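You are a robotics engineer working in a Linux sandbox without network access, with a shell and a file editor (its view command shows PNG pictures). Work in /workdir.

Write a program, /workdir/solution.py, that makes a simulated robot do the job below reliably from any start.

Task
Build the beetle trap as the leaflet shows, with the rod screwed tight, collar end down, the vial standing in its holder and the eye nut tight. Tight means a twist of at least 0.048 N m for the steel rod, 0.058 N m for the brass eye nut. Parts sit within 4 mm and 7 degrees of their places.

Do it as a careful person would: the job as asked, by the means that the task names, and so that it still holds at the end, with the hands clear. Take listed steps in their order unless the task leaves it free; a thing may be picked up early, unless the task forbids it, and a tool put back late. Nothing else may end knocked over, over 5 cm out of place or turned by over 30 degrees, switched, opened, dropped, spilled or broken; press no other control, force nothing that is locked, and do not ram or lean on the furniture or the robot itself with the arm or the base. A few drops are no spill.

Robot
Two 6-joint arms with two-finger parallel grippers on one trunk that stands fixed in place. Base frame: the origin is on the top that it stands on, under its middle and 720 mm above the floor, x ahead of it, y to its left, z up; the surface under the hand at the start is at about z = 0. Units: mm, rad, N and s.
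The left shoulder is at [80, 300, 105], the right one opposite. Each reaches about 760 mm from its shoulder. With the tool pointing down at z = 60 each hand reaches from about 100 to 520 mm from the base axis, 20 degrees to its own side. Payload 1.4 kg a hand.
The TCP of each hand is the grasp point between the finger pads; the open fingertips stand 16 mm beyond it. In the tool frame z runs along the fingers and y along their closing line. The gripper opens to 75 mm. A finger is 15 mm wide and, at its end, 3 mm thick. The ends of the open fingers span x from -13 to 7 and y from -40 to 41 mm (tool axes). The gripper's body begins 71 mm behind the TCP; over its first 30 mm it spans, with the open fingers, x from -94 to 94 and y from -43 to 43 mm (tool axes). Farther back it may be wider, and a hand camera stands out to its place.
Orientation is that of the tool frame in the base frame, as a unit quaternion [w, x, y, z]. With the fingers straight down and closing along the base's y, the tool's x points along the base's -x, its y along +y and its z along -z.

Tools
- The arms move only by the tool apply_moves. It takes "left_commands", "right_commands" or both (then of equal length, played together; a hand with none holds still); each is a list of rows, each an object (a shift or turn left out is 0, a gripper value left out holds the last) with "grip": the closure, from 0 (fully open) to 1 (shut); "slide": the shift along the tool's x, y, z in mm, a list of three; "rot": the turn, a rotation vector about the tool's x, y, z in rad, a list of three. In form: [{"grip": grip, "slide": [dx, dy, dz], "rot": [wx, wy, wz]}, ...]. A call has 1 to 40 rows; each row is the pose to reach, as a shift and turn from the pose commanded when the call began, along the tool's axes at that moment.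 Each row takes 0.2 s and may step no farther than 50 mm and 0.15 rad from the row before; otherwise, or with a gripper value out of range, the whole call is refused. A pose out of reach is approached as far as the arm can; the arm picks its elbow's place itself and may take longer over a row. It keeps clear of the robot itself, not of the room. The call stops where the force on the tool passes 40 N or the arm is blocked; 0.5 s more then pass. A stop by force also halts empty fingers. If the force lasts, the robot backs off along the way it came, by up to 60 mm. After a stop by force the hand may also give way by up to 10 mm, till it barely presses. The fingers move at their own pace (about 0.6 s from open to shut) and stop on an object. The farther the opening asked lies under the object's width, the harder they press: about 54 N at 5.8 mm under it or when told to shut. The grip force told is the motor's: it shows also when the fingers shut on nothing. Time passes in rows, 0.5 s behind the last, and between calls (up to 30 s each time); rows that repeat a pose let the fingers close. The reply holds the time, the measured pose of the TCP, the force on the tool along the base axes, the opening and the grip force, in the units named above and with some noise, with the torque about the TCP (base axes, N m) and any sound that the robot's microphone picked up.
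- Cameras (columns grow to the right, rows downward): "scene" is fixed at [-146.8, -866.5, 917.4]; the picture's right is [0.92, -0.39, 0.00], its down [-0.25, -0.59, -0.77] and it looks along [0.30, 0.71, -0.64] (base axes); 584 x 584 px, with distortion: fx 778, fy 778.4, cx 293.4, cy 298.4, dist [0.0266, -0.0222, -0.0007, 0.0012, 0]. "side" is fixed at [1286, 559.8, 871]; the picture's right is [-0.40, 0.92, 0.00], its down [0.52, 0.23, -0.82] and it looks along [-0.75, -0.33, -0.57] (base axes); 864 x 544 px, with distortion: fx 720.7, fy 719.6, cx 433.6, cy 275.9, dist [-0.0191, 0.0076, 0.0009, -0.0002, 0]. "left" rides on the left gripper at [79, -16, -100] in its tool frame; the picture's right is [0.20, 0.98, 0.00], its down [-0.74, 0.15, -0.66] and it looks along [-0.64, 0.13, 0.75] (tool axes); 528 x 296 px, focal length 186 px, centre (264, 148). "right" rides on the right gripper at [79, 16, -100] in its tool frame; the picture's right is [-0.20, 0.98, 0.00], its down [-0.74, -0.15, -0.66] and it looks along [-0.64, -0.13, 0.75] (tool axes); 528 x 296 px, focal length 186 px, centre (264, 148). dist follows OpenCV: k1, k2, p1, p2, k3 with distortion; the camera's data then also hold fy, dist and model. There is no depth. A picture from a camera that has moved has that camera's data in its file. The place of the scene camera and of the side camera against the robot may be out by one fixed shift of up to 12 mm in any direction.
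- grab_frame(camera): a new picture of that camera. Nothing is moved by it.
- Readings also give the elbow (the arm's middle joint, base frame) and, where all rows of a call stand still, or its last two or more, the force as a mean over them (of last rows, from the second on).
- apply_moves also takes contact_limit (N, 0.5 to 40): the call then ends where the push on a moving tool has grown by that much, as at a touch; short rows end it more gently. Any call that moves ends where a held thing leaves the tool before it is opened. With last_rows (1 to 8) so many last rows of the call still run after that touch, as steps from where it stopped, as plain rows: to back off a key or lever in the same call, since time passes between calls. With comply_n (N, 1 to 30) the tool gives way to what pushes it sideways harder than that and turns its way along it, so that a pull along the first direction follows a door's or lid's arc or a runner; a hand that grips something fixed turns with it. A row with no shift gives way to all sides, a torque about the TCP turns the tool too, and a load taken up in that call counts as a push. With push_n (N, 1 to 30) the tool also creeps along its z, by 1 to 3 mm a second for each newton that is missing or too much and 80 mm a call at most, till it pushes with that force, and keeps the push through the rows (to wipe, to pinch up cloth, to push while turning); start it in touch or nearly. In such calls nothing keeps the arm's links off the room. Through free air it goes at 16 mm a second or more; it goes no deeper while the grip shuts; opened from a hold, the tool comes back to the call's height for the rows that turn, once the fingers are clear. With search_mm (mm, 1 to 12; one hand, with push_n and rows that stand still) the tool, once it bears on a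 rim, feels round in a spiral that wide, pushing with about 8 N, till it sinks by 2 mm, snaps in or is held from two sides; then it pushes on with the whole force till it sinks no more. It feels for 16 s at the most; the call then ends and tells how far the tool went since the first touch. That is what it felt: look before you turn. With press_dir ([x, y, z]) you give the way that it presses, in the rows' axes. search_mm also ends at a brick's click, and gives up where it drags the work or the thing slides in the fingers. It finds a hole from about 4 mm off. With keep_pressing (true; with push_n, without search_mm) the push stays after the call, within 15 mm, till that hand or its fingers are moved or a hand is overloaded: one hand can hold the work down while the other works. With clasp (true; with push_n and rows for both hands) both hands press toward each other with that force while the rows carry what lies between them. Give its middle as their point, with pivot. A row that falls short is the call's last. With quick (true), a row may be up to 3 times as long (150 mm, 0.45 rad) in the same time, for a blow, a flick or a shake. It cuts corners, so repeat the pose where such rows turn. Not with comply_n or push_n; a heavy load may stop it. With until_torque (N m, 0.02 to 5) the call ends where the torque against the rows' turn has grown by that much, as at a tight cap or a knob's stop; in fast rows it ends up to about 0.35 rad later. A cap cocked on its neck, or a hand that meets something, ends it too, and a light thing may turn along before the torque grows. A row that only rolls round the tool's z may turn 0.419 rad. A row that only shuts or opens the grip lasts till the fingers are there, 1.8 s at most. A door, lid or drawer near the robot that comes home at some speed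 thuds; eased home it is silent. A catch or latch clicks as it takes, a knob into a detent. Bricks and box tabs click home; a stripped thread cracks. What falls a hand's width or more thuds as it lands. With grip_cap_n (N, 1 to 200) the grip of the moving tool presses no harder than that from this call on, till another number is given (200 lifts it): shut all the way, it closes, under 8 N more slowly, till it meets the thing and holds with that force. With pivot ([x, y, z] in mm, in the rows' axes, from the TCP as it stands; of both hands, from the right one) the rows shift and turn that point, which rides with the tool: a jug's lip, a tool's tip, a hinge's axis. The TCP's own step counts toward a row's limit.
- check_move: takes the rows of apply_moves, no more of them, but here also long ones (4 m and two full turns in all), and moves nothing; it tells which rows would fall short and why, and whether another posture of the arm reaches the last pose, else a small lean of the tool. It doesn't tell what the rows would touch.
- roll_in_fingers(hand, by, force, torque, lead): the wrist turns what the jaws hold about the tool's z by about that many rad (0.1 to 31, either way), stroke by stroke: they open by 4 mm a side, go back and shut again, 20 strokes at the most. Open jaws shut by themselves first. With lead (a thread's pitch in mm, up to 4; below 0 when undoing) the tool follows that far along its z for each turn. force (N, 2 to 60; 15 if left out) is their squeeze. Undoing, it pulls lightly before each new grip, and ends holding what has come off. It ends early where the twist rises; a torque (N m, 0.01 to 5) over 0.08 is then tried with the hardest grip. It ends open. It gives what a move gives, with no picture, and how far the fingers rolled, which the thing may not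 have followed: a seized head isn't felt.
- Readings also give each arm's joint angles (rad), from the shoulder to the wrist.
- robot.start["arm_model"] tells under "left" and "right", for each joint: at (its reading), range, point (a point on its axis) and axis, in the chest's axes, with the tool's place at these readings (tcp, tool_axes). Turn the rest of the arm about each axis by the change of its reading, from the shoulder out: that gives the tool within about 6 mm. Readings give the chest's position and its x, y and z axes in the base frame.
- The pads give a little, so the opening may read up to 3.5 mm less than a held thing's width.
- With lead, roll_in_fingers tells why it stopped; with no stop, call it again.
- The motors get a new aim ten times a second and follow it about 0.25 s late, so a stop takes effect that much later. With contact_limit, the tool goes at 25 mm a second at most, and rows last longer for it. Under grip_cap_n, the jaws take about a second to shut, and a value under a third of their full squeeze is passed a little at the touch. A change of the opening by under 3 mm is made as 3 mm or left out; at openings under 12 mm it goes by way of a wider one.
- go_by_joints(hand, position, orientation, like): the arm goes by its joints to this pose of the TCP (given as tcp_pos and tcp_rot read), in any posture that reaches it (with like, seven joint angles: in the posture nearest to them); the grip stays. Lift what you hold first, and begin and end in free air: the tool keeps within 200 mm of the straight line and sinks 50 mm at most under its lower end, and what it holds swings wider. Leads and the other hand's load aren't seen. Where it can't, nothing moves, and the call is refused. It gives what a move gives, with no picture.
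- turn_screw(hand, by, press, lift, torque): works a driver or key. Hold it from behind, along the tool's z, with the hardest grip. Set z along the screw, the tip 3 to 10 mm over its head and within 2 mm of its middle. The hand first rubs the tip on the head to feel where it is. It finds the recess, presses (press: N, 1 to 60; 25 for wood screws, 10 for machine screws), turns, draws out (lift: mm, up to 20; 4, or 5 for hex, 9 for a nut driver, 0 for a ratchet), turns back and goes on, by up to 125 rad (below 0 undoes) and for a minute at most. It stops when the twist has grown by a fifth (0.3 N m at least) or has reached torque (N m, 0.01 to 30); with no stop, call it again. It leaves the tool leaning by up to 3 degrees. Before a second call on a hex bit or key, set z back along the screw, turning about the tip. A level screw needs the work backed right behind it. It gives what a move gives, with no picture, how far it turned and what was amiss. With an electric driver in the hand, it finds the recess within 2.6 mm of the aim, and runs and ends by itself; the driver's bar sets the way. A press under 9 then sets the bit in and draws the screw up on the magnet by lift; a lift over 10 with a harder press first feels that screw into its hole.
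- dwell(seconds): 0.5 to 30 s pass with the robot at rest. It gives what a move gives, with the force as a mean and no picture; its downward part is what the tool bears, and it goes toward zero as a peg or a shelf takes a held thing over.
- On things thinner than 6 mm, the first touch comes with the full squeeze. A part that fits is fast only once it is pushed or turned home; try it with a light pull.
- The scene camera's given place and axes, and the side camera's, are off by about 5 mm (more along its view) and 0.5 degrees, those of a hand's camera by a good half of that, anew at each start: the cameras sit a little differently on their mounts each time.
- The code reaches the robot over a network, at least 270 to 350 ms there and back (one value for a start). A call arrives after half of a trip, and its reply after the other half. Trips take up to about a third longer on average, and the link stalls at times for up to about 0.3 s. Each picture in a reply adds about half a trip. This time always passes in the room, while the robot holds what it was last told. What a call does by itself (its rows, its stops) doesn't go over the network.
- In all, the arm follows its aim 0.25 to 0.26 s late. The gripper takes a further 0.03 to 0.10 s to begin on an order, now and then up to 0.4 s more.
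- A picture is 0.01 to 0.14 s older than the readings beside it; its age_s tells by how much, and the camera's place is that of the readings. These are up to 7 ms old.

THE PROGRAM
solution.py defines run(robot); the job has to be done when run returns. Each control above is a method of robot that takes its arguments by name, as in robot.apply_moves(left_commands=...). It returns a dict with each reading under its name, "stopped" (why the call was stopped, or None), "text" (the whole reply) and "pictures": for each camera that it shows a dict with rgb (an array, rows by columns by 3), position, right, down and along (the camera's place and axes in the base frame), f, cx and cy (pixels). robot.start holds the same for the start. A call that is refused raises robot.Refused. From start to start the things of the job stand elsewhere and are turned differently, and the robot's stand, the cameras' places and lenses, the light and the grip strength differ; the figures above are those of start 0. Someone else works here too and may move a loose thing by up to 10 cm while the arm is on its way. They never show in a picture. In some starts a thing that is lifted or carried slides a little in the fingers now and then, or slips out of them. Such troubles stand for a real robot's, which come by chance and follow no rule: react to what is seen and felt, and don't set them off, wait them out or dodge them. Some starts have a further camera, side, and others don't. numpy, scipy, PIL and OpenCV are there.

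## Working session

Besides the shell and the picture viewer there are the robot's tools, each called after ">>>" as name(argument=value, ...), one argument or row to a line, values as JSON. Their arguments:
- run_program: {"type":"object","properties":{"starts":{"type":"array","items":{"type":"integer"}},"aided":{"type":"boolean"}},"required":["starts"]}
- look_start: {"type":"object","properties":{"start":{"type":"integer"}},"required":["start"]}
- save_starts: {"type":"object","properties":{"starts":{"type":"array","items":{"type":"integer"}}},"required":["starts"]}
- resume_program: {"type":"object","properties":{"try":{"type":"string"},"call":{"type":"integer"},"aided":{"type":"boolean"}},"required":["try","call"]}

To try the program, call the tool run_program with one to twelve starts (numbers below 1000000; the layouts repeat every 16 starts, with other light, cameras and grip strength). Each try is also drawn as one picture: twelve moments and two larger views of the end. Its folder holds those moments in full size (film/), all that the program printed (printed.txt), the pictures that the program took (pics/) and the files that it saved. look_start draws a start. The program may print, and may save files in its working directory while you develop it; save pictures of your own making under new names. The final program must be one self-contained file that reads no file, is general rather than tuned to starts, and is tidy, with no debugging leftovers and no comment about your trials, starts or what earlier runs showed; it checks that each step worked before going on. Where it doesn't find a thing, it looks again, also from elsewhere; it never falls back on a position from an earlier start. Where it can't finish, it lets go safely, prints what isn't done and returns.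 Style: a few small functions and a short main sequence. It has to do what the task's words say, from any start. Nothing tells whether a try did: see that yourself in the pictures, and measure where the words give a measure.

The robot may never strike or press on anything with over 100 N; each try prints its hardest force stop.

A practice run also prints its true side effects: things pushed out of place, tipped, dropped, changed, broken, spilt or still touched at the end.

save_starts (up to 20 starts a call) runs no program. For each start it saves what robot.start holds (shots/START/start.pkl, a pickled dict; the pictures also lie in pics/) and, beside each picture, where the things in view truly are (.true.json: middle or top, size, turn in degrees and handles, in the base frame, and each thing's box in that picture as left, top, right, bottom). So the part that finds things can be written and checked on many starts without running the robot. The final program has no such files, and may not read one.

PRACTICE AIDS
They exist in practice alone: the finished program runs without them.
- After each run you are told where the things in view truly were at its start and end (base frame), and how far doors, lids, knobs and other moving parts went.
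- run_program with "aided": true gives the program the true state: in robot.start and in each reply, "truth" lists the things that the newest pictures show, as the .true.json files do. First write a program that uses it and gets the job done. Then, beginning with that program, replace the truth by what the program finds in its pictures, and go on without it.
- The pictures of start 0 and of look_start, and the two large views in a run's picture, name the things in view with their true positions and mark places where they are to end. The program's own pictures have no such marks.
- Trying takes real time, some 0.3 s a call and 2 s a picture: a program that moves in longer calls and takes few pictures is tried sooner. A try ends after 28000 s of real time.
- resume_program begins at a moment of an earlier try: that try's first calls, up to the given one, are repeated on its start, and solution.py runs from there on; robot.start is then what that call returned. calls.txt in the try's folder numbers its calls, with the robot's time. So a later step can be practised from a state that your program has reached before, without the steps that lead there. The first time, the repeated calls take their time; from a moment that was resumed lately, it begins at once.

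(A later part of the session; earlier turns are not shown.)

```bash
cd /workdir; wc -l src/*.py dev/hook.py; cat src/10* src/20* src/30*
```

```text
  123 src/10_geom.py
  204 src/20_arm.py
  108 src/30_view.py
  106 src/35_calib.py
  255 src/40_shape.py
  200 src/50_room.py
  184 src/60_find.py
  100 src/65_look.py
  177 src/70_hand.py
  188 src/80_build.py
   72 src/85_screw.py
   70 src/90_main.py
   83 dev/hook.py
 1870 total
"""Builds the beetle trap: rod, strainer, spacers and funnels, holder, vial, roof and eye nut.

The hand cameras first calibrate the arms and map the table. Every part is then found by fitting
its outline to the pictures. One hand carries a part while the other watches from the side.
Poses are 4 x 4 matrices in the base frame; lengths are in mm and angles in rad.
"""
import itertools
from copy import copy
from dataclasses import dataclass
from functools import cached_property

import cv2
import numpy as np
from numpy.linalg import inv, norm
from scipy import ndimage, sparse
from scipy.spatial.distance import cdist
from scipy.spatial.transform import Rotation

# ---------------------------------------------------------------- geometry

X, Y, Z = np.eye(3)
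ORIGIN = np.zeros(3)
FLAT = np.array([1.0, 1.0, 0.0])
DEG = np.pi / 180


class Trouble(Exception):
    """A step did not work."""


def succeeds(action, *arguments):
    try:
        action(*arguments)
    except SystemError: raise  #D
    except Exception as trouble:
        print(f"Trouble: {trouble}.")
        note('TROUBLE', action.__name__, repr(trouble), [(f.name, f.lineno) for f in _tb.extract_tb(trouble.__traceback__)[1:]])  #D
        return False
    return True


def unit(v):
    return v / (norm(v, axis=-1, keepdims=True) + 1e-12)


def turn(vector):
    return cv2.Rodrigues(np.asarray(vector, float))[0]


def turn_of(matrix):
    return Rotation.from_matrix(matrix[:3, :3]).as_rotvec()


def frame(place=ORIGIN, axes=np.eye(3)):
    pose = np.eye(4)
    pose[:3, :3], pose[:3, 3] = axes[:3, :3], place
    return pose


def at(pose, points=ORIGIN):
    """Points given in a pose's frame, in the frame that the pose is given in."""
    return np.asarray(points, float) @ pose[:3, :3].T + pose[:3, 3]


def shifted(pose, shift):
    return frame(at(pose) + shift, pose)


def swung(pose, vector, pivot):
    """The pose turned about a point."""
    return frame(pivot, turn(vector)) @ shifted(pose, -pivot)


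def spun(pose, degrees):
    """The pose turned about its own z by each of some angles."""
    return [pose @ frame(ORIGIN, turn(Z * angle * DEG)) for angle in degrees]


def gap(pose, target):
    """The shift and the turn that lead from a pose to a target."""
    return np.r_[at(target) - at(pose), turn_of(target[:3, :3] @ pose[:3, :3].T)]


def nudged(pose, change):
    return frame(at(pose) + change[:3], turn(change[3:]) @ pose[:3, :3])


def leverage(pivot, pose):
    """How a pose shifts and turns with a small shift and turn of a pivot that carries it."""
    matrix = np.eye(6)
    matrix[:3, 3:] = np.cross(np.eye(3), at(pose) - at(pivot)).T
    return matrix


def line(start, end, step=30.0, angle=0.12):
    change = gap(start, end)
    count = int(max(norm(change[:3]) / step, norm(change[3:]) / angle)) + 1
    return [nudged(start, change * (k + 1) / count) for k in range(count)]


def bearing(vector):
    return np.arctan2(vector[1], vector[0])


def heading(angle):
    return np.array([np.cos(angle), np.sin(angle), 0.0])


def wrapped(angle):
    return (angle + np.pi) % (2 * np.pi) - np.pi


def lean(axis, onto=Z):
    """The shortest turn that takes one unit vector to another."""
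    normal = np.cross(axis, onto)
    return unit(normal) * np.arctan2(norm(normal), axis @ onto)


def aim(yaw, pitch, roll=0.0):
    """Tool axes: straight down, rolled, then pitched forward in the direction yaw."""
    return turn(Z * yaw) @ turn(Y * (np.pi - pitch)) @ turn(Z * roll)


# ---------------------------------------------------------------- arms

JOINT_AXES = np.array([Z, Y, Y, Y, Z, X])
LINKS = np.array([[20.2, 0, 105.1], [0, 0, 264], [244.9, 0, 59.8], [73.8, 0, 0], [0, 0, 0],
                  [166.4, 0, -44.1]])
LOWEST = np.array([-2.55, -1.5, -1.1, -1.52, -1.51, -2.03])
HIGHEST = np.array([2.55, 2.03, 1.46, 1.52, 1.51, 2.03])
SAG = np.array([0, 0.45, 0, 0.85, 1.5, 0]) * DEG / 300
BACKLASH = np.array([0.11, 0, 0, 0, 0.05, 0.04]) * DEG
STIFFNESS = np.array([80, 80, 80, 10, 10, 10]) * 1000
FULL_OPENING = 75.0


def chain(base, joints):
    """The tool's pose, the joints' places and the Jacobian of an arm."""
    place, axes, places, directions = base[:3, 3], base[:3, :3], [], []
    for axis, link, angle in zip(JOINT_AXES, LINKS, joints):
        places.append(place)
        directions.append(axes @ axis)
        axes = axes @ turn(axis * angle)
        place = place + axes @ link
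    jacobian = np.hstack([np.cross(directions, place - places), directions]).T
    return frame(place, axes[:, ::-1] * [-1, 1, 1]), np.array(places), jacobian


def posture(base, pose):
    """The joint angles that put the tool at a pose. Too far a pose overstretches the elbow."""
    pose = inv(base) @ pose
    flange = pose[:3, 2::-1] * [1, 1, -1]
    wrist = at(pose) - flange @ LINKS[5]
    facing = turn(-bearing(wrist) * Z)
    flange = facing @ flange
    pitch = np.arctan2(-flange[2, 0], flange[0, 0])
    span = facing @ wrist - LINKS[0] - turn(pitch * Y) @ LINKS[3]
    span, upper, fore = (way[2] + 1j * way[0] for way in (span, LINKS[1], LINKS[2]))
    cosine = (abs(span) ** 2 - abs(upper) ** 2 - abs(fore) ** 2) / abs(2 * upper * fore)
    elbow = np.arccos(np.clip(cosine, -1, 1)) - np.angle(fore)
    shoulder = np.angle(span / (upper + fore * np.exp(1j * elbow)))
    return np.array([bearing(wrist), shoulder, elbow, pitch - shoulder - elbow,
                     np.arcsin(flange[1, 0]), np.arctan2(-flange[1, 2], flange[1, 1])])


class Arm:
    """One arm. Its poses and joints are true ones; told, sent and motors are the robot's own."""

    def __init__(self, robot, name, table=None):
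        self.robot, self.name, self.table = robot, name, table
        self.side = 1 if name == "left" else -1
        self.foot = np.array([60.0, 300.0 * self.side, 0.0])
        self.motors, self.slack, self.lead = np.zeros((3, 6))
        self.load = self.hold = self.other = None
        self.read(robot.start)
        self.home, self.sent, self.in_step = self.motors, self.told, False
        self.correct(*np.zeros((3, 6)))

    def correct(self, offsets, mount_error, base_error):
        lens = [[0.2031 * self.side, 0.9792, 0], [-0.7386, 0.153 * self.side, -0.6565],
                [-0.6428, 0.1336 * self.side, 0.7543]]
        lens = Rotation.from_matrix(np.transpose(lens)).as_matrix()
        self.mount = nudged(frame([78.5, -16.5 * self.side, -100.1], lens), mount_error)
        self.offsets = offsets
        anchor = frame(at(chain(frame(self.foot), self.home)[0]), turn(-0.8 * DEG * Y))
        reach = at(chain(frame(), self.home + self.bend(self.home))[0])
        self.base = nudged(anchor, base_error) @ frame(-reach)

    def bend(self, motors):
        """How far the joints stand from their motors, by offset and by the hand's weight."""
        pose, places, jacobian = chain(frame(), motors)
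        levers = np.cross(jacobian[3:].T, at(pose, [-44, 0, -100]) - places)[:, 2]
        return self.offsets - SAG * levers

    def read(self, reply):
        self.reply = reply
        a = reply[self.name + "_joint angles"]
        motors = np.array([-self.side * a[0], a[1], a[3] - np.pi / 2, a[4],
                           self.side * (a[5] - np.pi / 2), -self.side * a[6]])
        pose, _, jacobian = chain(frame(self.foot), motors)
        self.told = frame(reply[self.name + "_tcp_pos"], pose)
        motors += np.linalg.pinv(jacobian[:3]) @ (at(self.told) - at(pose))
        self.slack = np.clip(self.slack + self.motors - motors, -BACKLASH, BACKLASH)
        self.motors = motors
        self.opening = reply[self.name + "_opening"]
        self.twist = reply[self.name + "_wrist_torque"][2]
        self.force = np.array(reply[self.name + "_contact_force"])  #D

    @property
    def joints(self):
        return self.motors + self.bend(self.motors) + self.slack

    @property
    def pose(self):
        return chain(self.base, self.joints)[0]

    @property
    def wanted(self):
        """The true joint angles that the last command stands for."""
        motors = posture(frame(self.foot), self.sent)
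        return motors + self.bend(motors) - self.lead

    @property
    def goal(self):
        return chain(self.base, self.wanted)[0]

    def solve(self, pose, margin=0.0):
        """The true joint angles for a pose, or None where it is out of reach."""
        joints = posture(self.base, pose)
        return joints if self.leeway(joints) > margin else None

    def leeway(self, joints):
        return np.minimum(joints - self.offsets - LOWEST, HIGHEST + self.offsets - joints).min()

    def heed(self, reply):
        """Takes in a reply. Tells whether the call ran to its end."""
        for arm in (self, self.other):
            arm.read(reply)
            if reply["stopped"] or any(arm.name + " hand out of reach" in key for key in reply):
                arm.sent, arm.in_step = arm.told, False
        for arm in (self, self.other):
            if arm.load and arm.opening < 3:
                raise Trouble(f"the {arm.let_go().shape.name} slipped out of the fingers")
        return self.sent is not self.told

    def let_go(self):
        """Notes that the held part has left the hand, and returns it."""
        part, self.load = self.load, None
        part.pose = self.table.rested(part.shape, self.pose @ self.hold)
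        return part

    def rows(self, postures):
        """The robot's rows for a list of true joint angles, and the pose that they end at."""
        poses = [chain(frame(self.foot), q + self.lead - self.bend(q - self.offsets))[0]
                 for q in postures]
        steps = [inv(self.sent) @ pose for pose in poses]
        return [{"slide": at(s).tolist(), "rot": turn_of(s).tolist()} for s in steps], poses[-1]

    def allows(self, postures):
        reply = self.robot.check_move(**{self.name + "_commands": self.rows(postures)[0]})
        return "short" not in reply["text"]

    def play(self, postures, opening=None, **options):
        """Runs through a list of true joint angles, one a row. Tells whether it got to the end."""
        for first in range(0, len(postures), 40):
            rows, last = self.rows(postures[first:first + 40])
            if opening is not None:
                rows[0]["grip"] = float(np.clip(1 - opening / FULL_OPENING, 0, 1))
            reply = self.robot.apply_moves(**{self.name + "_commands": rows}, **options)
            self.sent = last
            if not self.heed(reply):
                return False
        return True

    def follow(self, poses, push=0.0, **options):
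        """Runs through poses, with the soft joints strained so as to push down by so many N."""
        postures = [self.solve(pose, -0.012) for pose in poses]
        if any(joints is None for joints in postures):
            raise Trouble(f"the {self.name} arm can't reach {at(poses[-1]).round()}")
        postures = [q - push * chain(self.base, q)[2][2] / STIFFNESS for q in postures]
        return self.play(self.glide(self.wanted, postures[0])[:-2] + postures, **options)

    def move(self, pose, step=30.0, angle=0.12, **options):
        return self.follow(line(self.goal, pose, step, angle), **options)

    def settle(self, pose, point=ORIGIN, within=1.0, tries=6):
        """Leads the joints till a point of the hand has truly come to its place in a pose."""
        if not self.move(pose, 12, 0.06):
            raise Trouble(f"the {self.name} arm was stopped near {at(pose).round()}")
        for n in range(tries):
            if norm((at(self.pose, point) - at(pose, point)) * [1, 1, 0.5]) < within:
                break
            self.lead += np.clip(self.wanted - self.joints, -0.05, 0.05) * max(0.8 - 0.15 * n, 0.4)
            self.follow([pose])
        note('settled', n, at(self.pose, point) - at(pose, point), gap(self.pose, pose)[3:] / DEG, self.lead * 1000)  #D

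    def grip(self, opening, force=200):
        row = {"grip": float(np.clip(1 - opening / FULL_OPENING, 0, 1))}
        self.heed(self.robot.apply_moves(**{self.name + "_commands": [row]}, grip_cap_n=force))

    def glide(self, start, end):
        """Postures on the straight way through joint space, a row apart."""
        count = 1
        while True:
            postures = np.linspace(start, end, count + 1)
            poses = [chain(self.base, q)[0] for q in postures]
            steps = np.array([gap(a, b) for a, b in zip(poses, poses[1:])])
            excess = max(norm(steps[:, :3], axis=1).max() / 44,
                         norm(steps[:, 3:], axis=1).max() / 0.138)
            if excess <= 1:
                return [*postures[1:-1], end + (start - end) / count / 3, end]
            count = int(count * excess) + 1

    def get_in_step(self):
        """After a stop the robot's own command is unknown; an absolute move sets it anew."""
        if not self.in_step:
            x, y, z, w = Rotation.from_matrix(self.sent[:3, :3]).as_quat().tolist()
            try:
                self.heed(self.robot.go_by_joints(hand=self.name, orientation=[w, x, y, z],
                                                  position=at(self.sent).tolist()))
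                self.in_step = True
            except self.robot.Refused:
                pass

    def look(self):
        picture = self.robot.grab_frame(camera=self.name)["pictures"][self.name]
        return View(picture, self)
# ---------------------------------------------------------------- pictures

WIDTH, HEIGHT = 528, 296
TINTS = np.array([[1, 0, -1], [-1, 2, -1], [1 / 3, 1 / 3, 1 / 3]], "f4")
COLOURS = {  # the ranges of warmth, greenness and lightness
    "red": ([1.0, -2.0, 3.0], [2.6, -0.7, 5.2]), "green": ([-0.3, 0.6, 3.3], [0.6, 1.5, 5.3]),
    "yellow": ([1.1, 0.75, 3.6], [2.8, 1.9, 5.3]), "brass": ([1.0, 0.35, 3.2], [1.9, 0.75, 4.8]),
    "black": ([-0.2, -0.2, 2.4], [0.6, 0.1, 4.2]), "white": ([-0.2, -0.1, 5.15], [0.35, 0.1, 5.7]),
    "grey": ([0.15, -0.1, 4.4], [0.6, 0.1, 5.2]), "pale": ([0, -0.2, 3.2], [0.5, 0.1, 5.5]),
    "brown": ([1.0, -0.3, 3.0], [1.9, 0.1, 4.0]), "bright": ([-0.2, -0.1, 5.5], [0.3, 0.1, 5.7])}


class View:
    """A picture of a hand camera, with the pose that it was taken from."""

    def __init__(self, picture, arm):
        self.rgb, self.arm, self.side = picture["rgb"], arm, arm.side
        self.focal = picture["f"]
        self.centre = np.array([picture["cx"], picture["cy"]]) - 0.5
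        self.joints, self.opening = arm.joints, arm.opening
        self.tool = arm.pose
        self.pose = self.tool @ arm.mount

    def shift(self, way):
        self.tool, self.pose = shifted(self.tool, way), shifted(self.pose, way)

    def pixels(self, points):
        local = (points - at(self.pose)) @ self.pose[:3, :3]
        return local[..., :2] / np.maximum(local[..., 2:], 1) * self.focal + self.centre

    def slopes(self, points):
        """How the pixels of points change with their places."""
        local = (points - at(self.pose)) @ self.pose[:3, :3]
        depth = np.maximum(local[:, 2, None, None], 1)
        axes = self.pose[:3, :3].T
        return (axes[:2] - local[:, :2, None] / depth * axes[2]) * self.focal / depth

    def rays(self, pixels):
        return unit((pixels - self.centre) / self.focal @ self.pose[:3, :2].T + self.pose[:3, 2])

    def on_level(self, pixels, height):
        rays = self.rays(pixels)
        return at(self.pose) + rays * (height - self.pose[2, 3]) / np.minimum(rays[..., 2:], -0.01)

    def sample(self, pixels):
        return cv2.remap(self.tones, pixels.astype("f4"), None, cv2.INTER_CUBIC,
                         borderMode=cv2.BORDER_REPLICATE)

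    def shows(self, pixels):
        return pick_pixels(self.clear, pixels)

    def likeness(self, colour, pixels):
        """How well pixels have a colour, from 0 to 1."""
        tints = pick_pixels(self.tints, pixels)
        excess = (tints - np.clip(tints, *np.float32(COLOURS[colour]))) / np.float32([0.15, 0.1, 0.2])
        return np.exp(-(excess ** 2).sum(-1))

    @cached_property
    def tints(self):
        return np.log(cv2.GaussianBlur(self.rgb.astype("f4"), (0, 0), 0.7) + 8) @ TINTS.T

    @cached_property
    def tones(self):
        return 16 * np.sqrt(self.rgb.astype("f4") + 10)

    @cached_property
    def grain(self):
        """The edges' directions, as complex numbers of twice their angle."""
        smooth = cv2.GaussianBlur(self.tones, (0, 0), 0.6)
        doubled = ((cv2.Sobel(smooth, -1, 1, 0) + 1j * cv2.Sobel(smooth, -1, 0, 1)) ** 2).sum(2)
        return (doubled / (abs(doubled) + 3100) * self.clear).astype("c8")

    @cached_property
    def clear(self):
        """Where the picture is not covered by the camera's own hand."""
        mask = np.pad(np.ones((HEIGHT - 6, WIDTH - 6), "u1"), 3)
        finger = np.array([[5, 0, 16.5], [5, 2, 16.5], [-6, 0, 15], [-6, 2, 15],
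                           [6.2, 0, -15], [6.2, 7, -15], [-30, 0, -15], [-30, 3, -15],
                           [7, 0, -48], [7, 21, -48], [-54, 0, -48], [-54, 3, -48],
                           [8, 0, -72], [8, 28, -72], [-70, 0, -72], [-70, 20, -72]])
        finger = finger + Y * self.opening / 2
        solids = [finger[k:k + 8] * [1, sign, 1] for k in (0, 4, 8) for sign in (1, -1)]
        solids.append(np.array(list(itertools.product((-94, 10), (-50, 50), (-62, -100)))))
        for solid in solids:
            corners = self.pixels(at(self.tool, solid)).round().astype("i4")
            cv2.fillConvexPoly(mask, cv2.convexHull(corners), 0)
        return cv2.erode(mask, np.ones((5, 5), "u1")) > 0

    def edges(self, points, tangents, blur):
        """For points of an outline: the way to the nearest edge, its weight and its slope."""
        pixels, slopes = self.pixels(points), self.slopes(points)
        along = unit(np.einsum("nij,nj->ni", slopes, tangents))[:, None]
        across = along[..., ::-1] * [-1, 1]
        ways = np.arange(-int(5 * blur + 4), int(5 * blur + 5)) / 2
        probes = pixels[:, None] + across * ways[:, None]
        tones = sum(self.sample(probes + k * along) for k in (-1, 0, 1)) / 3
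        rise = norm(tones[:, 2:] - tones[:, :-2], axis=2)
        ways, before, peak, after = ways[2:-2], rise[:, :-2], rise[:, 1:-1], rise[:, 2:]
        merit = ((peak >= before) * (peak > after) * peak ** 2 / (peak ** 2 + 15 ** 2)
                 * np.exp(-0.5 * (ways / blur) ** 2))
        best = np.arange(len(merit)), merit.argmax(1)
        fine = (before - after)[best] / np.minimum((before - 2 * peak + after)[best], -1e-6)
        return ways[best[1]] + np.clip(fine, -1, 1) / 4, merit[best], (across @ slopes)[:, 0]


def pick_pixels(image, pixels):
    index = pixels.round().astype(int)
    return image[index[..., 1].clip(0, HEIGHT - 1), index[..., 0].clip(0, WIDTH - 1)]
```

```bash
cd /workdir; cat src/35* src/40*
```

```text
# ---------------------------------------------------------------- calibration


def landmarks(view):
    """SIFT marks of a picture, found in a projection that keeps small shapes: rays and looks."""
    size, scale = np.array([280, 185]), 520
    plane = (np.mgrid[:2 * size[0], :2 * size[1]].T - size) / scale
    pixels = (2 * plane / (1 - (plane ** 2).sum(2, keepdims=True)) * view.focal + view.centre)
    grey = cv2.createCLAHE(2.0, (6, 4)).apply(cv2.cvtColor(view.rgb, cv2.COLOR_RGB2GRAY))
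    grey = cv2.remap(grey, pixels.astype("f4"), None, cv2.INTER_CUBIC,
                     borderMode=cv2.BORDER_REPLICATE)
    mask = cv2.erode(view.shows(pixels).astype("u1"), np.ones((7, 7), "u1"))
    sift = cv2.SIFT_create(contrastThreshold=0.015, enable_precise_upscale=True)
    marks, looks = sift.detectAndCompute(grey, mask)
    small = np.array([mark.size < 10 for mark in marks])
    plane, looks = (np.array([mark.pt for mark in marks])[small] - size) / scale, looks[small]
    return unit(np.c_[2 * plane, 1 - (plane ** 2).sum(1)]), unit(np.sqrt(looks))


def pair_landmarks(views):
    """Marks seen twice: the two pictures, the two rays and the number of the first mark."""
    marks, pairs = [landmarks(view) for view in views], []
    for i, j in itertools.combinations(range(len(views)), 2):
        way = at(views[j].pose) - at(views[i].pose)
        if not 25 < norm(way) < 400 or views[i].pose[:, 2] @ views[j].pose[:, 2] < 0.1:
            continue
        unlike = 1 - marks[i][1] @ marks[j][1].T
        nearest, two = unlike.argmin(1), np.partition(unlike, 1, axis=1)
        a = np.flatnonzero((two[:, 0] < 0.64 * two[:, 1]) & (two[:, 0] == unlike.min(0)[nearest]))
        b = nearest[a]
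        normals = [np.cross(unit(way), marks[k][0][n] @ views[k].pose[:3, :3].T)
                   for k, n in ((i, a), (j, b))]
        fair = (norm(np.cross(*normals), axis=1) < 0.1 * norm(np.hstack(normals), axis=1))
        if fair.sum() >= 8:
            for m, n in zip(a[fair], b[fair]):
                pairs.append((i, j, marks[i][0][m], marks[j][0][n], m * len(views) + i))
                pairs.append((j, i, marks[j][0][n], marks[i][0][m], n * len(views) + j))
    first, second, rays, seen, numbers = map(np.array, zip(*pairs))
    return first, second, rays, seen, np.unique(numbers, return_inverse=True)[1]


def spread(blocks, columns, width):
    """A sparse matrix with each row's block of values at its block of columns."""
    size = blocks.shape[-1]
    index = np.broadcast_to(columns[:, None] * size + np.arange(size), blocks.shape)
    return sparse.csr_matrix((blocks.ravel(), index.ravel(), np.arange(0, blocks.size + 1, size)),
                             shape=(blocks.size // size, width * size))


def landmark_equations(views, pairs, nearness, blur):
    """Normal equations for the cameras' poses. Updates the marks' inverse distances in place."""
    first, second, rays, seen, mark = pairs
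    poses = np.array([view.pose for view in views])
    rays = np.einsum("nij,nj->ni", poses[first, :3, :3], rays)
    seen = np.einsum("nij,nj->ni", poses[second, :3, :3], seen)
    way = poses[first, :3, 3] - poses[second, :3, 3]
    across = unit(np.cross(seen, way))
    for _ in range(3):
        near = nearness[mark, None]
        sight = rays + near * way
        axes = np.stack([across, np.cross(across, seen)]) / norm(sight, axis=1)[:, None] / blur
        trust = 1 / np.sqrt(2 + 2 * ((axes * sight).sum(2) ** 2).sum(0))
        axes *= trust[:, None]
        errors = (axes * sight).sum(2).ravel()
        by_mark = spread((axes * way).sum(2)[..., None], mark, len(nearness))
        slack = sparse.diags(1 / ((by_mark.T @ by_mark).diagonal() + 1e4))
        change = slack @ (by_mark.T @ errors)
        nearness[:] = np.clip(nearness - change, -0.001, 0.015)
    by_pose = (spread(np.dstack([axes * near, np.cross(rays, axes)]), first, len(views))
               - spread(np.dstack([axes * near, np.cross(sight, axes)]), second, len(views)))
    mixed = by_pose.T @ by_mark
    sure = (np.bincount(mark, trust > 0.5)[mark] >= 2) & (near[:, 0] > 0.001)
    return ((by_pose.T @ by_pose - mixed @ slack @ mixed.T).toarray(),
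            mixed @ change - by_pose.T @ errors,
            poses[first[sure], :3, 3] + rays[sure] / near[sure])


def calibrate(arms, views):
    """Finds the joints' offsets, the cameras' mounts and the arms' bases. Returns room points."""
    pairs = pair_landmarks(views)
    nearness = np.full(pairs[-1].max() + 1, 0.002)
    doubt = np.r_[np.tile(np.repeat([0.012, 0.04, 2.5, 0.004, 2, 0.005], 3), 2),
                  np.full(6 * len(views), 0.0012)]
    state = np.zeros(len(doubt))
    for blur in (8, 6, 4, 3, 2, 2, 1.5, 1, 1, 0.7, 0.7, 0.5, 0.5, 0.5):
        matrix, vector = np.diag(doubt ** -2), -state / doubt ** 2
        slopes = np.zeros((len(views), 6, len(state)))
        for n, view in enumerate(views):
            arm, k = view.arm, 18 * arms.index(view.arm)
            home, _, home_jacobian = chain(arm.base, arm.home + arm.offsets)
            jacobian = leverage(view.tool, view.pose) @ chain(arm.base, view.joints + arm.offsets)[2]
            slopes[n, :, k:k + 6] = slopes[n, :, 36 + 6 * n:42 + 6 * n] = jacobian
            slopes[n, :3, k:k + 6] -= home_jacobian[:3]
            slopes[n, :, k + 6:k + 12] = np.kron(np.eye(2), view.tool[:3, :3])
            slopes[n, :, k + 12:k + 18] = leverage(home, view.pose)
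        slopes = slopes.reshape(-1, len(state))
        square, pull, points = landmark_equations(views, pairs, nearness, blur / views[0].focal)
        state = state + np.linalg.solve(matrix + slopes.T @ square @ slopes,
                                        vector + slopes.T @ pull)
        for arm, errors in zip(arms, state[:36].reshape(2, 3, 6)):
            arm.correct(*errors)
        for view, play in zip(views, state[36:].reshape(-1, 6)):
            view.tool = chain(view.arm.base, view.joints + view.arm.offsets + play)[0]
            view.pose = view.tool @ view.arm.mount
    calibrate.state=state  #D
    return points
# ---------------------------------------------------------------- shapes and their fit

FINE = (1.5, 1, 0.7, 0.7)  # how many pixels off an edge may lie, round by round


def strokes(lines, step):
    """Points and tangents along straight lines."""
    for start, end in lines:
        points = np.linspace(start, end, int(norm(end - start) / step) + 3)[1:-1]
        yield points, 0 * points + end - start


def circle(radius, height, step):
    angles = np.linspace(0, 2 * np.pi, max(8, int(2 * np.pi * radius / step)), False)
    spokes = np.column_stack([np.cos(angles), np.sin(angles), 0 * angles])
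    return radius * spokes + height * Z, spokes[:, [1, 0, 2]] * [-1, 1, 0]


class Lathe:
    """A solid of revolution, given by its profile of (radius, height)."""

    def __init__(self, profile, pose=frame()):
        self.pose = pose
        self.sides = np.c_[profile, np.roll(profile, -1, 0)].astype(float)

    def entry(self, eye, ways):
        """At which share of each way from the eye the solid is first met."""
        r0, z0, r1, z1 = self.sides.T[..., None]
        share = (z0 - eye[2]) / ways[:, 2]
        radius = np.hypot(eye[0] + share * ways[:, 0], eye[1] + share * ways[:, 1])
        shares = [np.where((z0 == z1) & ((radius - r0) * (radius - r1) <= 0), share, 0)]
        taper = (r1 - r0) / (z1 - z0)
        m, n = r0 + taper * (eye[2] - z0), taper * ways[:, 2]
        a, b = (ways[:, :2] ** 2).sum(1) - n * n, ways[:, :2] @ eye[:2] - m * n
        root = np.sqrt(b * b - a * (eye[:2] @ eye[:2] - m * m))
        for share in ((-b - root) / a, (-b + root) / a):
            z = eye[2] + share * ways[:, 2]
            shares.append(np.where((z - z0) * (z - z1) <= 0, share, 0))
        shares = np.concatenate(shares)
        return np.where(shares > 0, shares, np.inf).min(0)

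    def lines(self, eye, step):
        for r0, z0, r1, z1 in self.sides[self.sides[:, 0] > 0]:
            yield circle(r0, z0, step)
            if z1 > z0:
                cosine = (r0 + (r1 - r0) / (z1 - z0) * (eye[2] - z0)) / (norm(eye[:2]) + 1e-6)
                spokes = [heading(bearing(eye) + sign * np.arccos(cosine))
                          for sign in (-1, 1) if abs(cosine) < 1]
                yield from strokes([(r0 * s + z0 * Z, r1 * s + z1 * Z) for s in spokes], step)


class Torus(Lathe):
    def __init__(self, radius, wire, pose):
        super().__init__(np.add(polygon(wire - 0.1, 6), (radius, 0)), pose)
        self.radius, self.wire = radius, wire

    def lines(self, eye, step):
        points, tangents = circle(self.radius, 0, step)
        sideways = self.wire * unit(np.cross(tangents, points - eye))
        return (points + sideways, tangents), (points - sideways, tangents)


class Prism:
    """An upright convex prism, given by its corners in counter-clockwise order."""

    def __init__(self, corners, low, high, pose=frame()):
        self.pose = pose
        foot, top = (np.c_[corners, np.full(len(corners), float(z))] for z in (low, high))
        self.normals = np.r_[np.cross(np.roll(foot, -1, 0) - foot, Z), [-Z, Z]]
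        self.limits = np.r_[(self.normals[:-2] * foot).sum(1), -low, high]
        self.edges = [*zip(foot, top), *zip(foot, np.roll(foot, 1, 0)),
                      *zip(top, np.roll(top, 1, 0))]

    def entry(self, eye, ways):
        speeds = ways @ self.normals.T
        shares = (self.limits - self.normals @ eye) / speeds
        first = np.where(speeds < 0, shares, 0).max(1)
        last = np.where(speeds > 0, shares, np.inf).min(1)
        return np.where((0 < first) & (first < last), first, np.inf)

    def lines(self, _, step):
        return strokes(self.edges, step)


class Shape:
    """A kind of thing, made of solids."""

    def __init__(self, name, colours, *solids):
        self.name, self.colours, self.solids = name, colours.split(), solids
        self.middle, self.extent = ORIGIN, np.inf
        self.skin = self.lines(X * 1000, 4)[0]
        self.height = self.skin[:, 2].max()
        self.middle = ((self.skin.max(0) + self.skin.min(0)) / 2).round(1)
        some = np.unique(self.skin // 9, axis=0, return_index=True)[1]
        self.balls = np.c_[self.skin[some], 0 * some]

    def lines(self, eye, step):
        """Points and tangents of all rims and of the silhouettes for an eye."""
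        pieces = [(at(solid.pose, points), tangents @ solid.pose[:3, :3].T) for solid in self.solids
                  for points, tangents in solid.lines(at(inv(solid.pose), eye), step)]
        points, tangents = (np.concatenate(column) for column in zip(*pieces))
        near = norm(points - self.middle, axis=1) < self.extent
        return points[near], tangents[near]

    def around(self, point, extent):
        """The same thing, of whose outline only the stretch near a point counts."""
        detail = copy(self)
        detail.middle, detail.extent = point, extent
        return detail

    def joined(self, other, pose):
        solids = [copy(solid) for solid in other.solids]
        for solid in solids:
            solid.pose = pose @ solid.pose
        return Shape("trap", "", *self.solids, *solids)

    def entry(self, eye, points):
        with np.errstate(all="ignore"):
            return np.min([solid.entry(at(inv(solid.pose), eye), (points - eye) @ solid.pose[:3, :3])
                           for solid in self.solids], axis=0)

    def hides(self, eye, points):
        return (1 - self.entry(eye, points)) * norm(points - eye, axis=1) > 0.05


def sketch(shape, pose, view, others=(), spacing=2):
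    """The outline that a picture should show of a thing among others."""
    eye = at(inv(pose), at(view.pose))
    points, tangents = shape.lines(eye, spacing * norm(eye - shape.middle) / view.focal)
    front = ~shape.hides(eye, points)
    points, tangents = at(pose, points[front]), tangents[front] @ pose[:3, :3].T
    seen = view.shows(view.pixels(points))
    for other, place in others:
        seen &= ~other.hides(at(inv(place), at(view.pose)), at(inv(place), points))
    return points[seen], tangents[seen]


def coloured(shape, pose, views, others=(), shifts=ORIGIN):
    """The share of a thing's visible face that has its colour, at each of some shifts."""
    total, count = 0, 5
    for view in views:
        eye, pixels = at(view.pose), view.pixels(at(pose, shape.skin))
        pixels = np.dstack(np.meshgrid(*np.linspace(pixels.min(0), pixels.max(0), 22).T))
        rays = view.rays(pixels[view.shows(pixels)])
        depths = np.array([thing.entry(at(inv(place), eye), at(inv(place), eye + rays))
                           for thing, place in [(shape, pose), *others]])
        seen = np.isfinite(depths[0]) & (depths.argmin(0) == 0)
        pixels = view.pixels(eye + rays[seen] * depths[0, seen, None] + shifts[..., None, :])
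        total += np.max([view.likeness(colour, pixels) for colour in shape.colours], 0).sum(-1)
        count += seen.sum()
    return total / count


def fit(shape, pose, views, doubt, others=(), blurs=(3, 2, *FINE)):
    """Draws a pose onto the pictures' edges. Doubt is its freedom in shift and turn.

    Each camera may slip a little, too. Returns the pose and how well its outline meets the edges.
    """
    centre = frame(shape.middle)
    belief = pose @ centre
    slips = np.zeros((len(views), 3))
    stiffness = np.r_[doubt, np.full(slips.size, 0.7)] ** -2
    for blur in blurs:
        matrix = np.diag(stiffness)
        vector = stiffness * np.r_[gap(pose @ centre, belief), -slips.ravel()]
        weights = [np.zeros(3)]
        for n, view in enumerate(views):
            points, tangents = sketch(shape, pose, view, others)
            if len(points):
                way, weight, slope = view.edges(points + slips[n], tangents, blur)
                rows = np.c_[slope, np.cross(points - at(pose @ centre), slope),
                             np.kron(np.eye(len(views))[n], slope)]
                weighted = rows.T * weight / blur ** 2 / (1 + len(points) / 100)
                matrix += weighted @ rows
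                vector += weighted @ way
                weights.append(weight)
        change = np.linalg.solve(matrix, vector)
        pose = nudged(pose @ centre, change[:6]) @ inv(centre)
        slips += change[6:].reshape(-1, 3)
    return pose, np.concatenate(weights).mean()


def sweep(shape, pose, views, shifts, others=(), bonus=0):
    """Tries a pose at many shifts. Returns the best and how well its outline meets the edges."""
    total, count = np.zeros(len(shifts)), 10
    for view in views:
        points, tangents = sketch(shape, pose, view, others, 3)
        some = slice(None, None, 1 + len(points) // 150)
        along = unit(np.einsum("nij,nj->ni", view.slopes(points[some]), tangents[some]))
        grain = pick_pixels(view.grain, view.pixels(points[some] + shifts[:, None]))
        total += (grain @ (along[:, 1] + 1j * along[:, 0]) ** 2).real
        count += len(along)
    scores = total / count + bonus
    return shifted(pose, shifts[scores.argmax()]), scores.max()


def scan(view, shape, pose, others, reach):
    """Roughly where one picture shows a thing whose place is known to within some millimetres."""
    sight = unit(at(pose, shape.middle) - at(view.pose))
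    across = unit(np.cross(sight, Z))
    shifts = lattice((across, reach, 0.6), (np.cross(across, sight), reach, 0.6))
    bonus = -0.1 * (norm(shifts, axis=1) / reach) ** 2
    if shape is SPACER:  # it has too few edges to go by them alone
        bonus += coloured(shape, pose, [view], others, shifts)
    return sweep(shape, pose, [view], shifts, others, bonus)


def spot(view, shape, pose, others, reach=6):
    pose = scan(view, shape, pose, others, reach)[0]
    return fit(shape, pose, [view], [1.5, 1.5, 1.5, 0.004, 0.004, 0.01], others, FINE)


def lattice(*spans):
    """Shifts on a grid; each span is a direction, a reach to both sides and a step."""
    ways = np.meshgrid(*[np.arange(-(reach // step), reach // step + 1) * step
                         for _, reach, step in spans])
    return sum(way.reshape(-1, 1) * span[0] for way, span in zip(ways, spans))


def tube(outer, inner, low, high, pose=frame()):
    return Lathe([(outer, low), (outer, high), (inner, high), (inner, low)], pose)


def block(near, far, half, low, high, pose=frame()):
    return Prism([(near, -half), (far, -half), (far, half), (near, half)], low, high, pose)


def polygon(radius, count):
    return [radius * heading(2 * np.pi * k / count)[:2] for k in range(count)]


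BORE = 4.0
SOCKET = frame([27, 0, 3.5])
CUP = Shape("cup", "pale", Lathe([(50, 0), (50, 5), (50, 50), (47.6, 50), (47.6, 8),
                                   (9, 8), (9, 20), (4.1, 20), (4.1, 0)]))
ROD = Shape("rod", "pale", Lathe([(3.5, 0), (3.5, 246.6), (2.2, 248), (0, 248), (0, 0)]),
            Prism(polygon(9.1, 6), 10, 16))
ROD_ENDS = Shape("rod's ends", "pale", tube(3.5, 0, 0, 22), tube(3.5, 0, 228, 248), ROD.solids[1])
FINGER = Shape("finger", "black", Prism([(7, -72), (5, 16.5), (-6, 15), (-88, -50), (-88, -72)],
                                        -2, 2, frame(ORIGIN, turn(X * np.pi / 2))))
STRAINER = Shape("strainer", "green",
                 Lathe([(33.5, 0), (33.5, 2.8), (8.7, 3.7), (8.7, 15), (BORE, 15), (BORE, 0)]))
SPACER = Shape("spacer", "black", tube(10, BORE, 0, 16))
FUNNEL = Shape("funnel", "red", Lathe([(23, 0), (45, 32), (43, 32), (21, 0)]), tube(8, BORE, 0, 32))
HOLDER = Shape("holder", "yellow", tube(8, BORE, 0, 38),
               Lathe([(0, 0), (13, 0), (13, 15), (9.4, 15), (9.4, 3.5), (0, 3.5)], frame(27 * X)))
VIAL = Shape("vial", "white bright brown",
             Lathe([(0, 0), (8, 0), (8, 23), (7.4, 23), (7.4, 31), (0, 31)]))
ROOF = Shape("roof", "white bright",
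             Lathe([(62, 2.5), (11.7, 9), (11.7, 22), (BORE, 22), (BORE, 0)]))
NUT = Shape("eye nut", "brass", Torus(11.3, 2.2, frame(29.5 * Z, turn(X * np.pi / 2))),
            Lathe([(0, 10), (3.6, 10), (3.6, 0), (12, 0), (12, 14.5), (7.6, 18.7), (0, 18.7)]))
RAIL = Shape("rail", "grey", block(149, 155, 120, 8, 30))
BOARD = Shape("board", "grey", block(-155, 155, 120, 0, 8), *RAIL.solids)
LEAFLET = Shape("leaflet", "white", block(0, 3, 210, 0, 304, frame(ORIGIN, turn(Y * 30 * DEG))))
```

```bash
cd /workdir; cat src/50*
```

```text
# ---------------------------------------------------------------- keeping clear


def beads(*strings):
    """Rows of balls (x, y, z, radius); each string is its first ball, its last and their count."""
    return np.concatenate([a + np.outer(np.arange(count) / max(count - 1, 1), np.subtract(b, a))
                           for a, b, count in strings])


FINGER_BALLS = beads(([2, 1.5, 13, 3], [2, 2.5, -4, 4], 4), ([-4, 1.5, 12, 3], [-14, 2, 0, 4], 3),
                     ([0, 3, -12, 6], [-6, 10, -54, 14], 5), ([-19, 3, -8, 6], [-78, 8, -52, 12], 7),
                     ([-8, 15, -66, 15], [-50, 15, -66, 15], 3))
HAND_BALLS = beads(*[([-12, y, -84, 21], [-76, y, -84, 21], 4) for y in (-24, 0, 24)],
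                   ([-50, 0, -108, 38], [-44, 0, -166, 36], 3),
                   ([-10, 0, -124, 11], [62, 16, -112, 11], 6), ([85, 17, -107, 19], [0] * 4, 1))
TRUNK_BALLS = beads(([0, 0, 0, 55], [0, 0, 40, 55], 3), ([0, 0, 80, 25], [0, 0, 600, 25], 20),
                    *[([60, y, 0, 60], [60, y, 130, 60], 5) for y in (300, -300)],
                    *[([x, y - 92, z, 20], [x, y + 92, z, 20], 9)
                      for x in (25, 55, 85) for y in (300, -300) for z in (5, 25)])
SWEEP = np.array([400, 400, 350, 250, 170, 110])
RAISED = np.array([-0.35, -0.1, 1.2, 0, 0])
DICE = np.random.default_rng(0)


def carried(pose, balls):
    return np.c_[at(pose, balls[:, :3]), balls[:, 3]]


def hand_balls(side, opening):
    finger = FINGER_BALLS + [0, opening / 2, 0, 0]
    return np.r_[finger, finger * [1, -1, 1, 1], HAND_BALLS * [1, -side, 1, 1]]


def arm_balls(arm, joints, opening):
    pose, places, jacobian = chain(arm.base, joints)
    shoulder, elbow, wrist, hand = places[1:5]
    forearm = turn(jacobian[3:, 3] * 0.24) @ (wrist - elbow)
    links = [(hand + 68 * jacobian[3:, 4], hand, 40, 2), (wrist, wrist - forearm, 42, 8),
             (elbow, shoulder, 46, 8)]
    load = carried(pose @ arm.hold, arm.load.shape.balls) if arm.load else np.zeros((0, 4))
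    return np.r_[load, carried(pose, hand_balls(arm.side, opening)),
                 beads(*[([*a, radius], [*b, radius], count) for a, b, radius, count in links])]


def apart(balls, others):
    """For each ball, the gap to the nearest of the others."""
    return (cdist(balls[:, :3], others[:, :3]) - others[:, 3]).min(1) - balls[:, 3]


def short(value, need):
    """By how much values fall short of what is needed, summed."""
    return np.maximum(need - np.asarray(value), 0).sum()


def cheapest(costs, values, spread, trials=700):
    """Random search. Costs yields its terms one by one, so that bad trials end early."""
    least, start = np.inf, np.array(values, float)
    for scale in np.geomspace(2, 0.03, trials):
        change = DICE.normal(size=len(start)) * spread
        trial = start + change if scale > 0.6 else values + change * scale
        for total in itertools.accumulate(costs(*trial)):
            if total >= least:
                break
        else:
            least, values = total, trial
    return values, least


class Part:
    def __init__(self, shape, pose):
        self.shape, self.pose = shape, pose

    @property
    def balls(self):
        return carried(self.pose, self.shape.balls)

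    @property
    def middle(self):
        return at(self.pose, self.shape.middle)


class Room:
    """What one arm has to keep clear of, as things stand."""

    def __init__(self, arm, ignored=(), opening=None):
        self.arm, self.table, other = arm, arm.table, arm.other
        self.opening = arm.opening if opening is None else opening
        parts = [part.balls for part in self.table.parts
                 if part not in (arm.load, other.load, *ignored)]
        self.balls = np.concatenate([self.table.fixtures, *parts,
                                     arm_balls(other, other.joints, other.opening)])

    def gaps(self, balls):
        low, high = balls[:, :3].min(0) - 130, balls[:, :3].max(0) + 130
        near = ((self.balls[:, :3] > low) & (self.balls[:, :3] < high)).all(1)
        near[0] = True
        return np.minimum(apart(balls, self.balls[near]),
                          balls[:, 2] - balls[:, 3] - self.table.ground(balls))

    def clearance(self, joints):
        balls = arm_balls(self.arm, joints, self.opening)
        return min(self.gaps(balls[:-5]).min(), apart(balls[:-18], balls[-8:]).min() + 15)

    def passable(self, start, end, margin):
        ends = [self.clearance(joints) - 1.5 for joints in (start, end)]
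        length = norm((end - start) * SWEEP)
        shares = DICE.permutation(np.linspace(0, 1, int(length / 14) + 3)[1:-1])
        return all(self.clearance(start + share * (end - start)) > min(
            margin, ends[0] + share * length / 8, ends[1] + (1 - share) * length / 8)
            for share in shares)

    def route(self, start, end, margin):
        """The corners of a free way through joint space, or None."""
        anchors = np.array([start, end, [start[0], *RAISED], [end[0], *RAISED]])
        trials = np.r_[anchors[2:], anchors[DICE.integers(0, 4, 160)]
                       + DICE.normal(size=(160, 6)) * DICE.uniform(10, 90, (160, 1)) / SWEEP]
        nodes = np.array([start, end] + [joints for joints in trials if self.arm.leeway(joints) > 0
                                         and self.clearance(joints) > margin + 5])
        lengths = cdist(nodes * SWEEP, nodes * SWEEP) + 40
        for _ in range(300):
            before = sparse.csgraph.dijkstra(lengths, indices=1, return_predecessors=True)[1]
            if before[0] < 0:
                break
            path = [0]
            while path[-1] != 1:
                path.append(before[path[-1]])
            for a, b in zip(path, path[1:]):
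                if not self.passable(nodes[a], nodes[b], margin):
                    lengths[a, b] = lengths[b, a] = 0
                    break
            else:
                return nodes[path]
        return None


def travel(arm, pose):
    """Takes a hand to a pose through free air. Where it gets stuck, it first makes itself room."""
    room, end = Room(arm), arm.solve(pose)
    if end is None:
        raise Trouble(f"the {arm.name} arm can't reach {at(pose).round()}")
    for margin in (24, 16, 10, 10, 10):
        arm.get_in_step()
        corners = [arm.wanted, end]
        if not room.passable(*corners, margin):
            corners = room.route(*corners, margin)
            note('route', margin, None if corners is None else len(corners))  #D
        if corners is not None and arm.play(
                [joints for leg in zip(corners, corners[1:]) for joints in arm.glide(*leg)]):
            return
        arm.get_in_step()
        trials = arm.wanted + DICE.normal(size=(80, 6)) * 12 / SWEEP
        note('! shy', arm.name, margin, corners is None, round(room.clearance(arm.wanted)), round(room.clearance(end)))  #D
        arm.play(arm.glide(arm.wanted, max(trials, key=lambda joints: min(
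            room.clearance(joints), 1000 * arm.leeway(joints)))))
    raise Trouble(f"the {arm.name} arm finds no way to {at(pose).round()}")


def vantage(arm, target, side, rise, distance, size, opening=None):
    """A pose whose camera sees a ball round the target, from about that side, rise and distance."""
    room, ahead = Room(arm, opening=opening), bearing(target - arm.foot)
    own = hand_balls(arm.side, room.opening)[:-1]

    def pose_of(a, b, far, *angles):
        axes = aim(*angles)
        eye = target + far * (np.sin(b) * Z - np.cos(b) * heading(ahead + a))
        return frame(eye - axes @ at(arm.mount), axes)

    def costs(a, b, far, *angles):
        yield ((a - side) / 0.25) ** 2 + ((b - rise) / 0.15) ** 2 + (far / distance - 1) ** 2 * 10
        pose = pose_of(a, b, far, *angles)
        x, y, z = at(inv(pose @ arm.mount), target)
        yield short([0.8 * z - 0.6 * abs(x), 0.6 * z - 0.8 * abs(y)], size + 5) + abs(x) / 200
        joints = posture(arm.base, pose)
        yield 300 * short(arm.leeway(joints), 0.05) + norm(joints - arm.wanted) / 3
        sight = beads(([*at(arm.mount), 0], [*at(inv(pose), target), size], 9))[2:]
        yield short(apart(sight, own).min(), 0) / 2
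        yield short(apart(carried(pose, sight[:-2] * [1, 1, 1, 0.3]), room.balls).min(), 0) / 2
        yield 2 * short(room.clearance(joints), 22)

    values, cost = cheapest(costs, [side, rise, distance, ahead + side, np.pi / 2 - 0.7 - rise, 0],
                            [0.2, 0.12, distance / 5, 0.5, 0.4, 0.6], 1500)
    note('vantage', round(cost, 1), values / [DEG, DEG, 1, DEG, DEG, DEG], room.clearance(posture(arm.base, pose_of(*values))))  #D
    return pose_of(*values) if cost < 15 else None


def park(arm):
    joints = np.r_[0, RAISED]
    if norm(arm.wanted - joints) > 0.05:
        travel(arm, chain(arm.base, joints)[0])


def glimpses(arm, target, distance, size, *angles):
    """Pictures of a place from some sides and rises, as far as the arm can get them."""
    views = []
    for side, rise in angles:
        pose = vantage(arm, target, side, rise, distance, size)
        if pose is not None:
            travel(arm, pose)
            views.append(arm.look())
    return views
```

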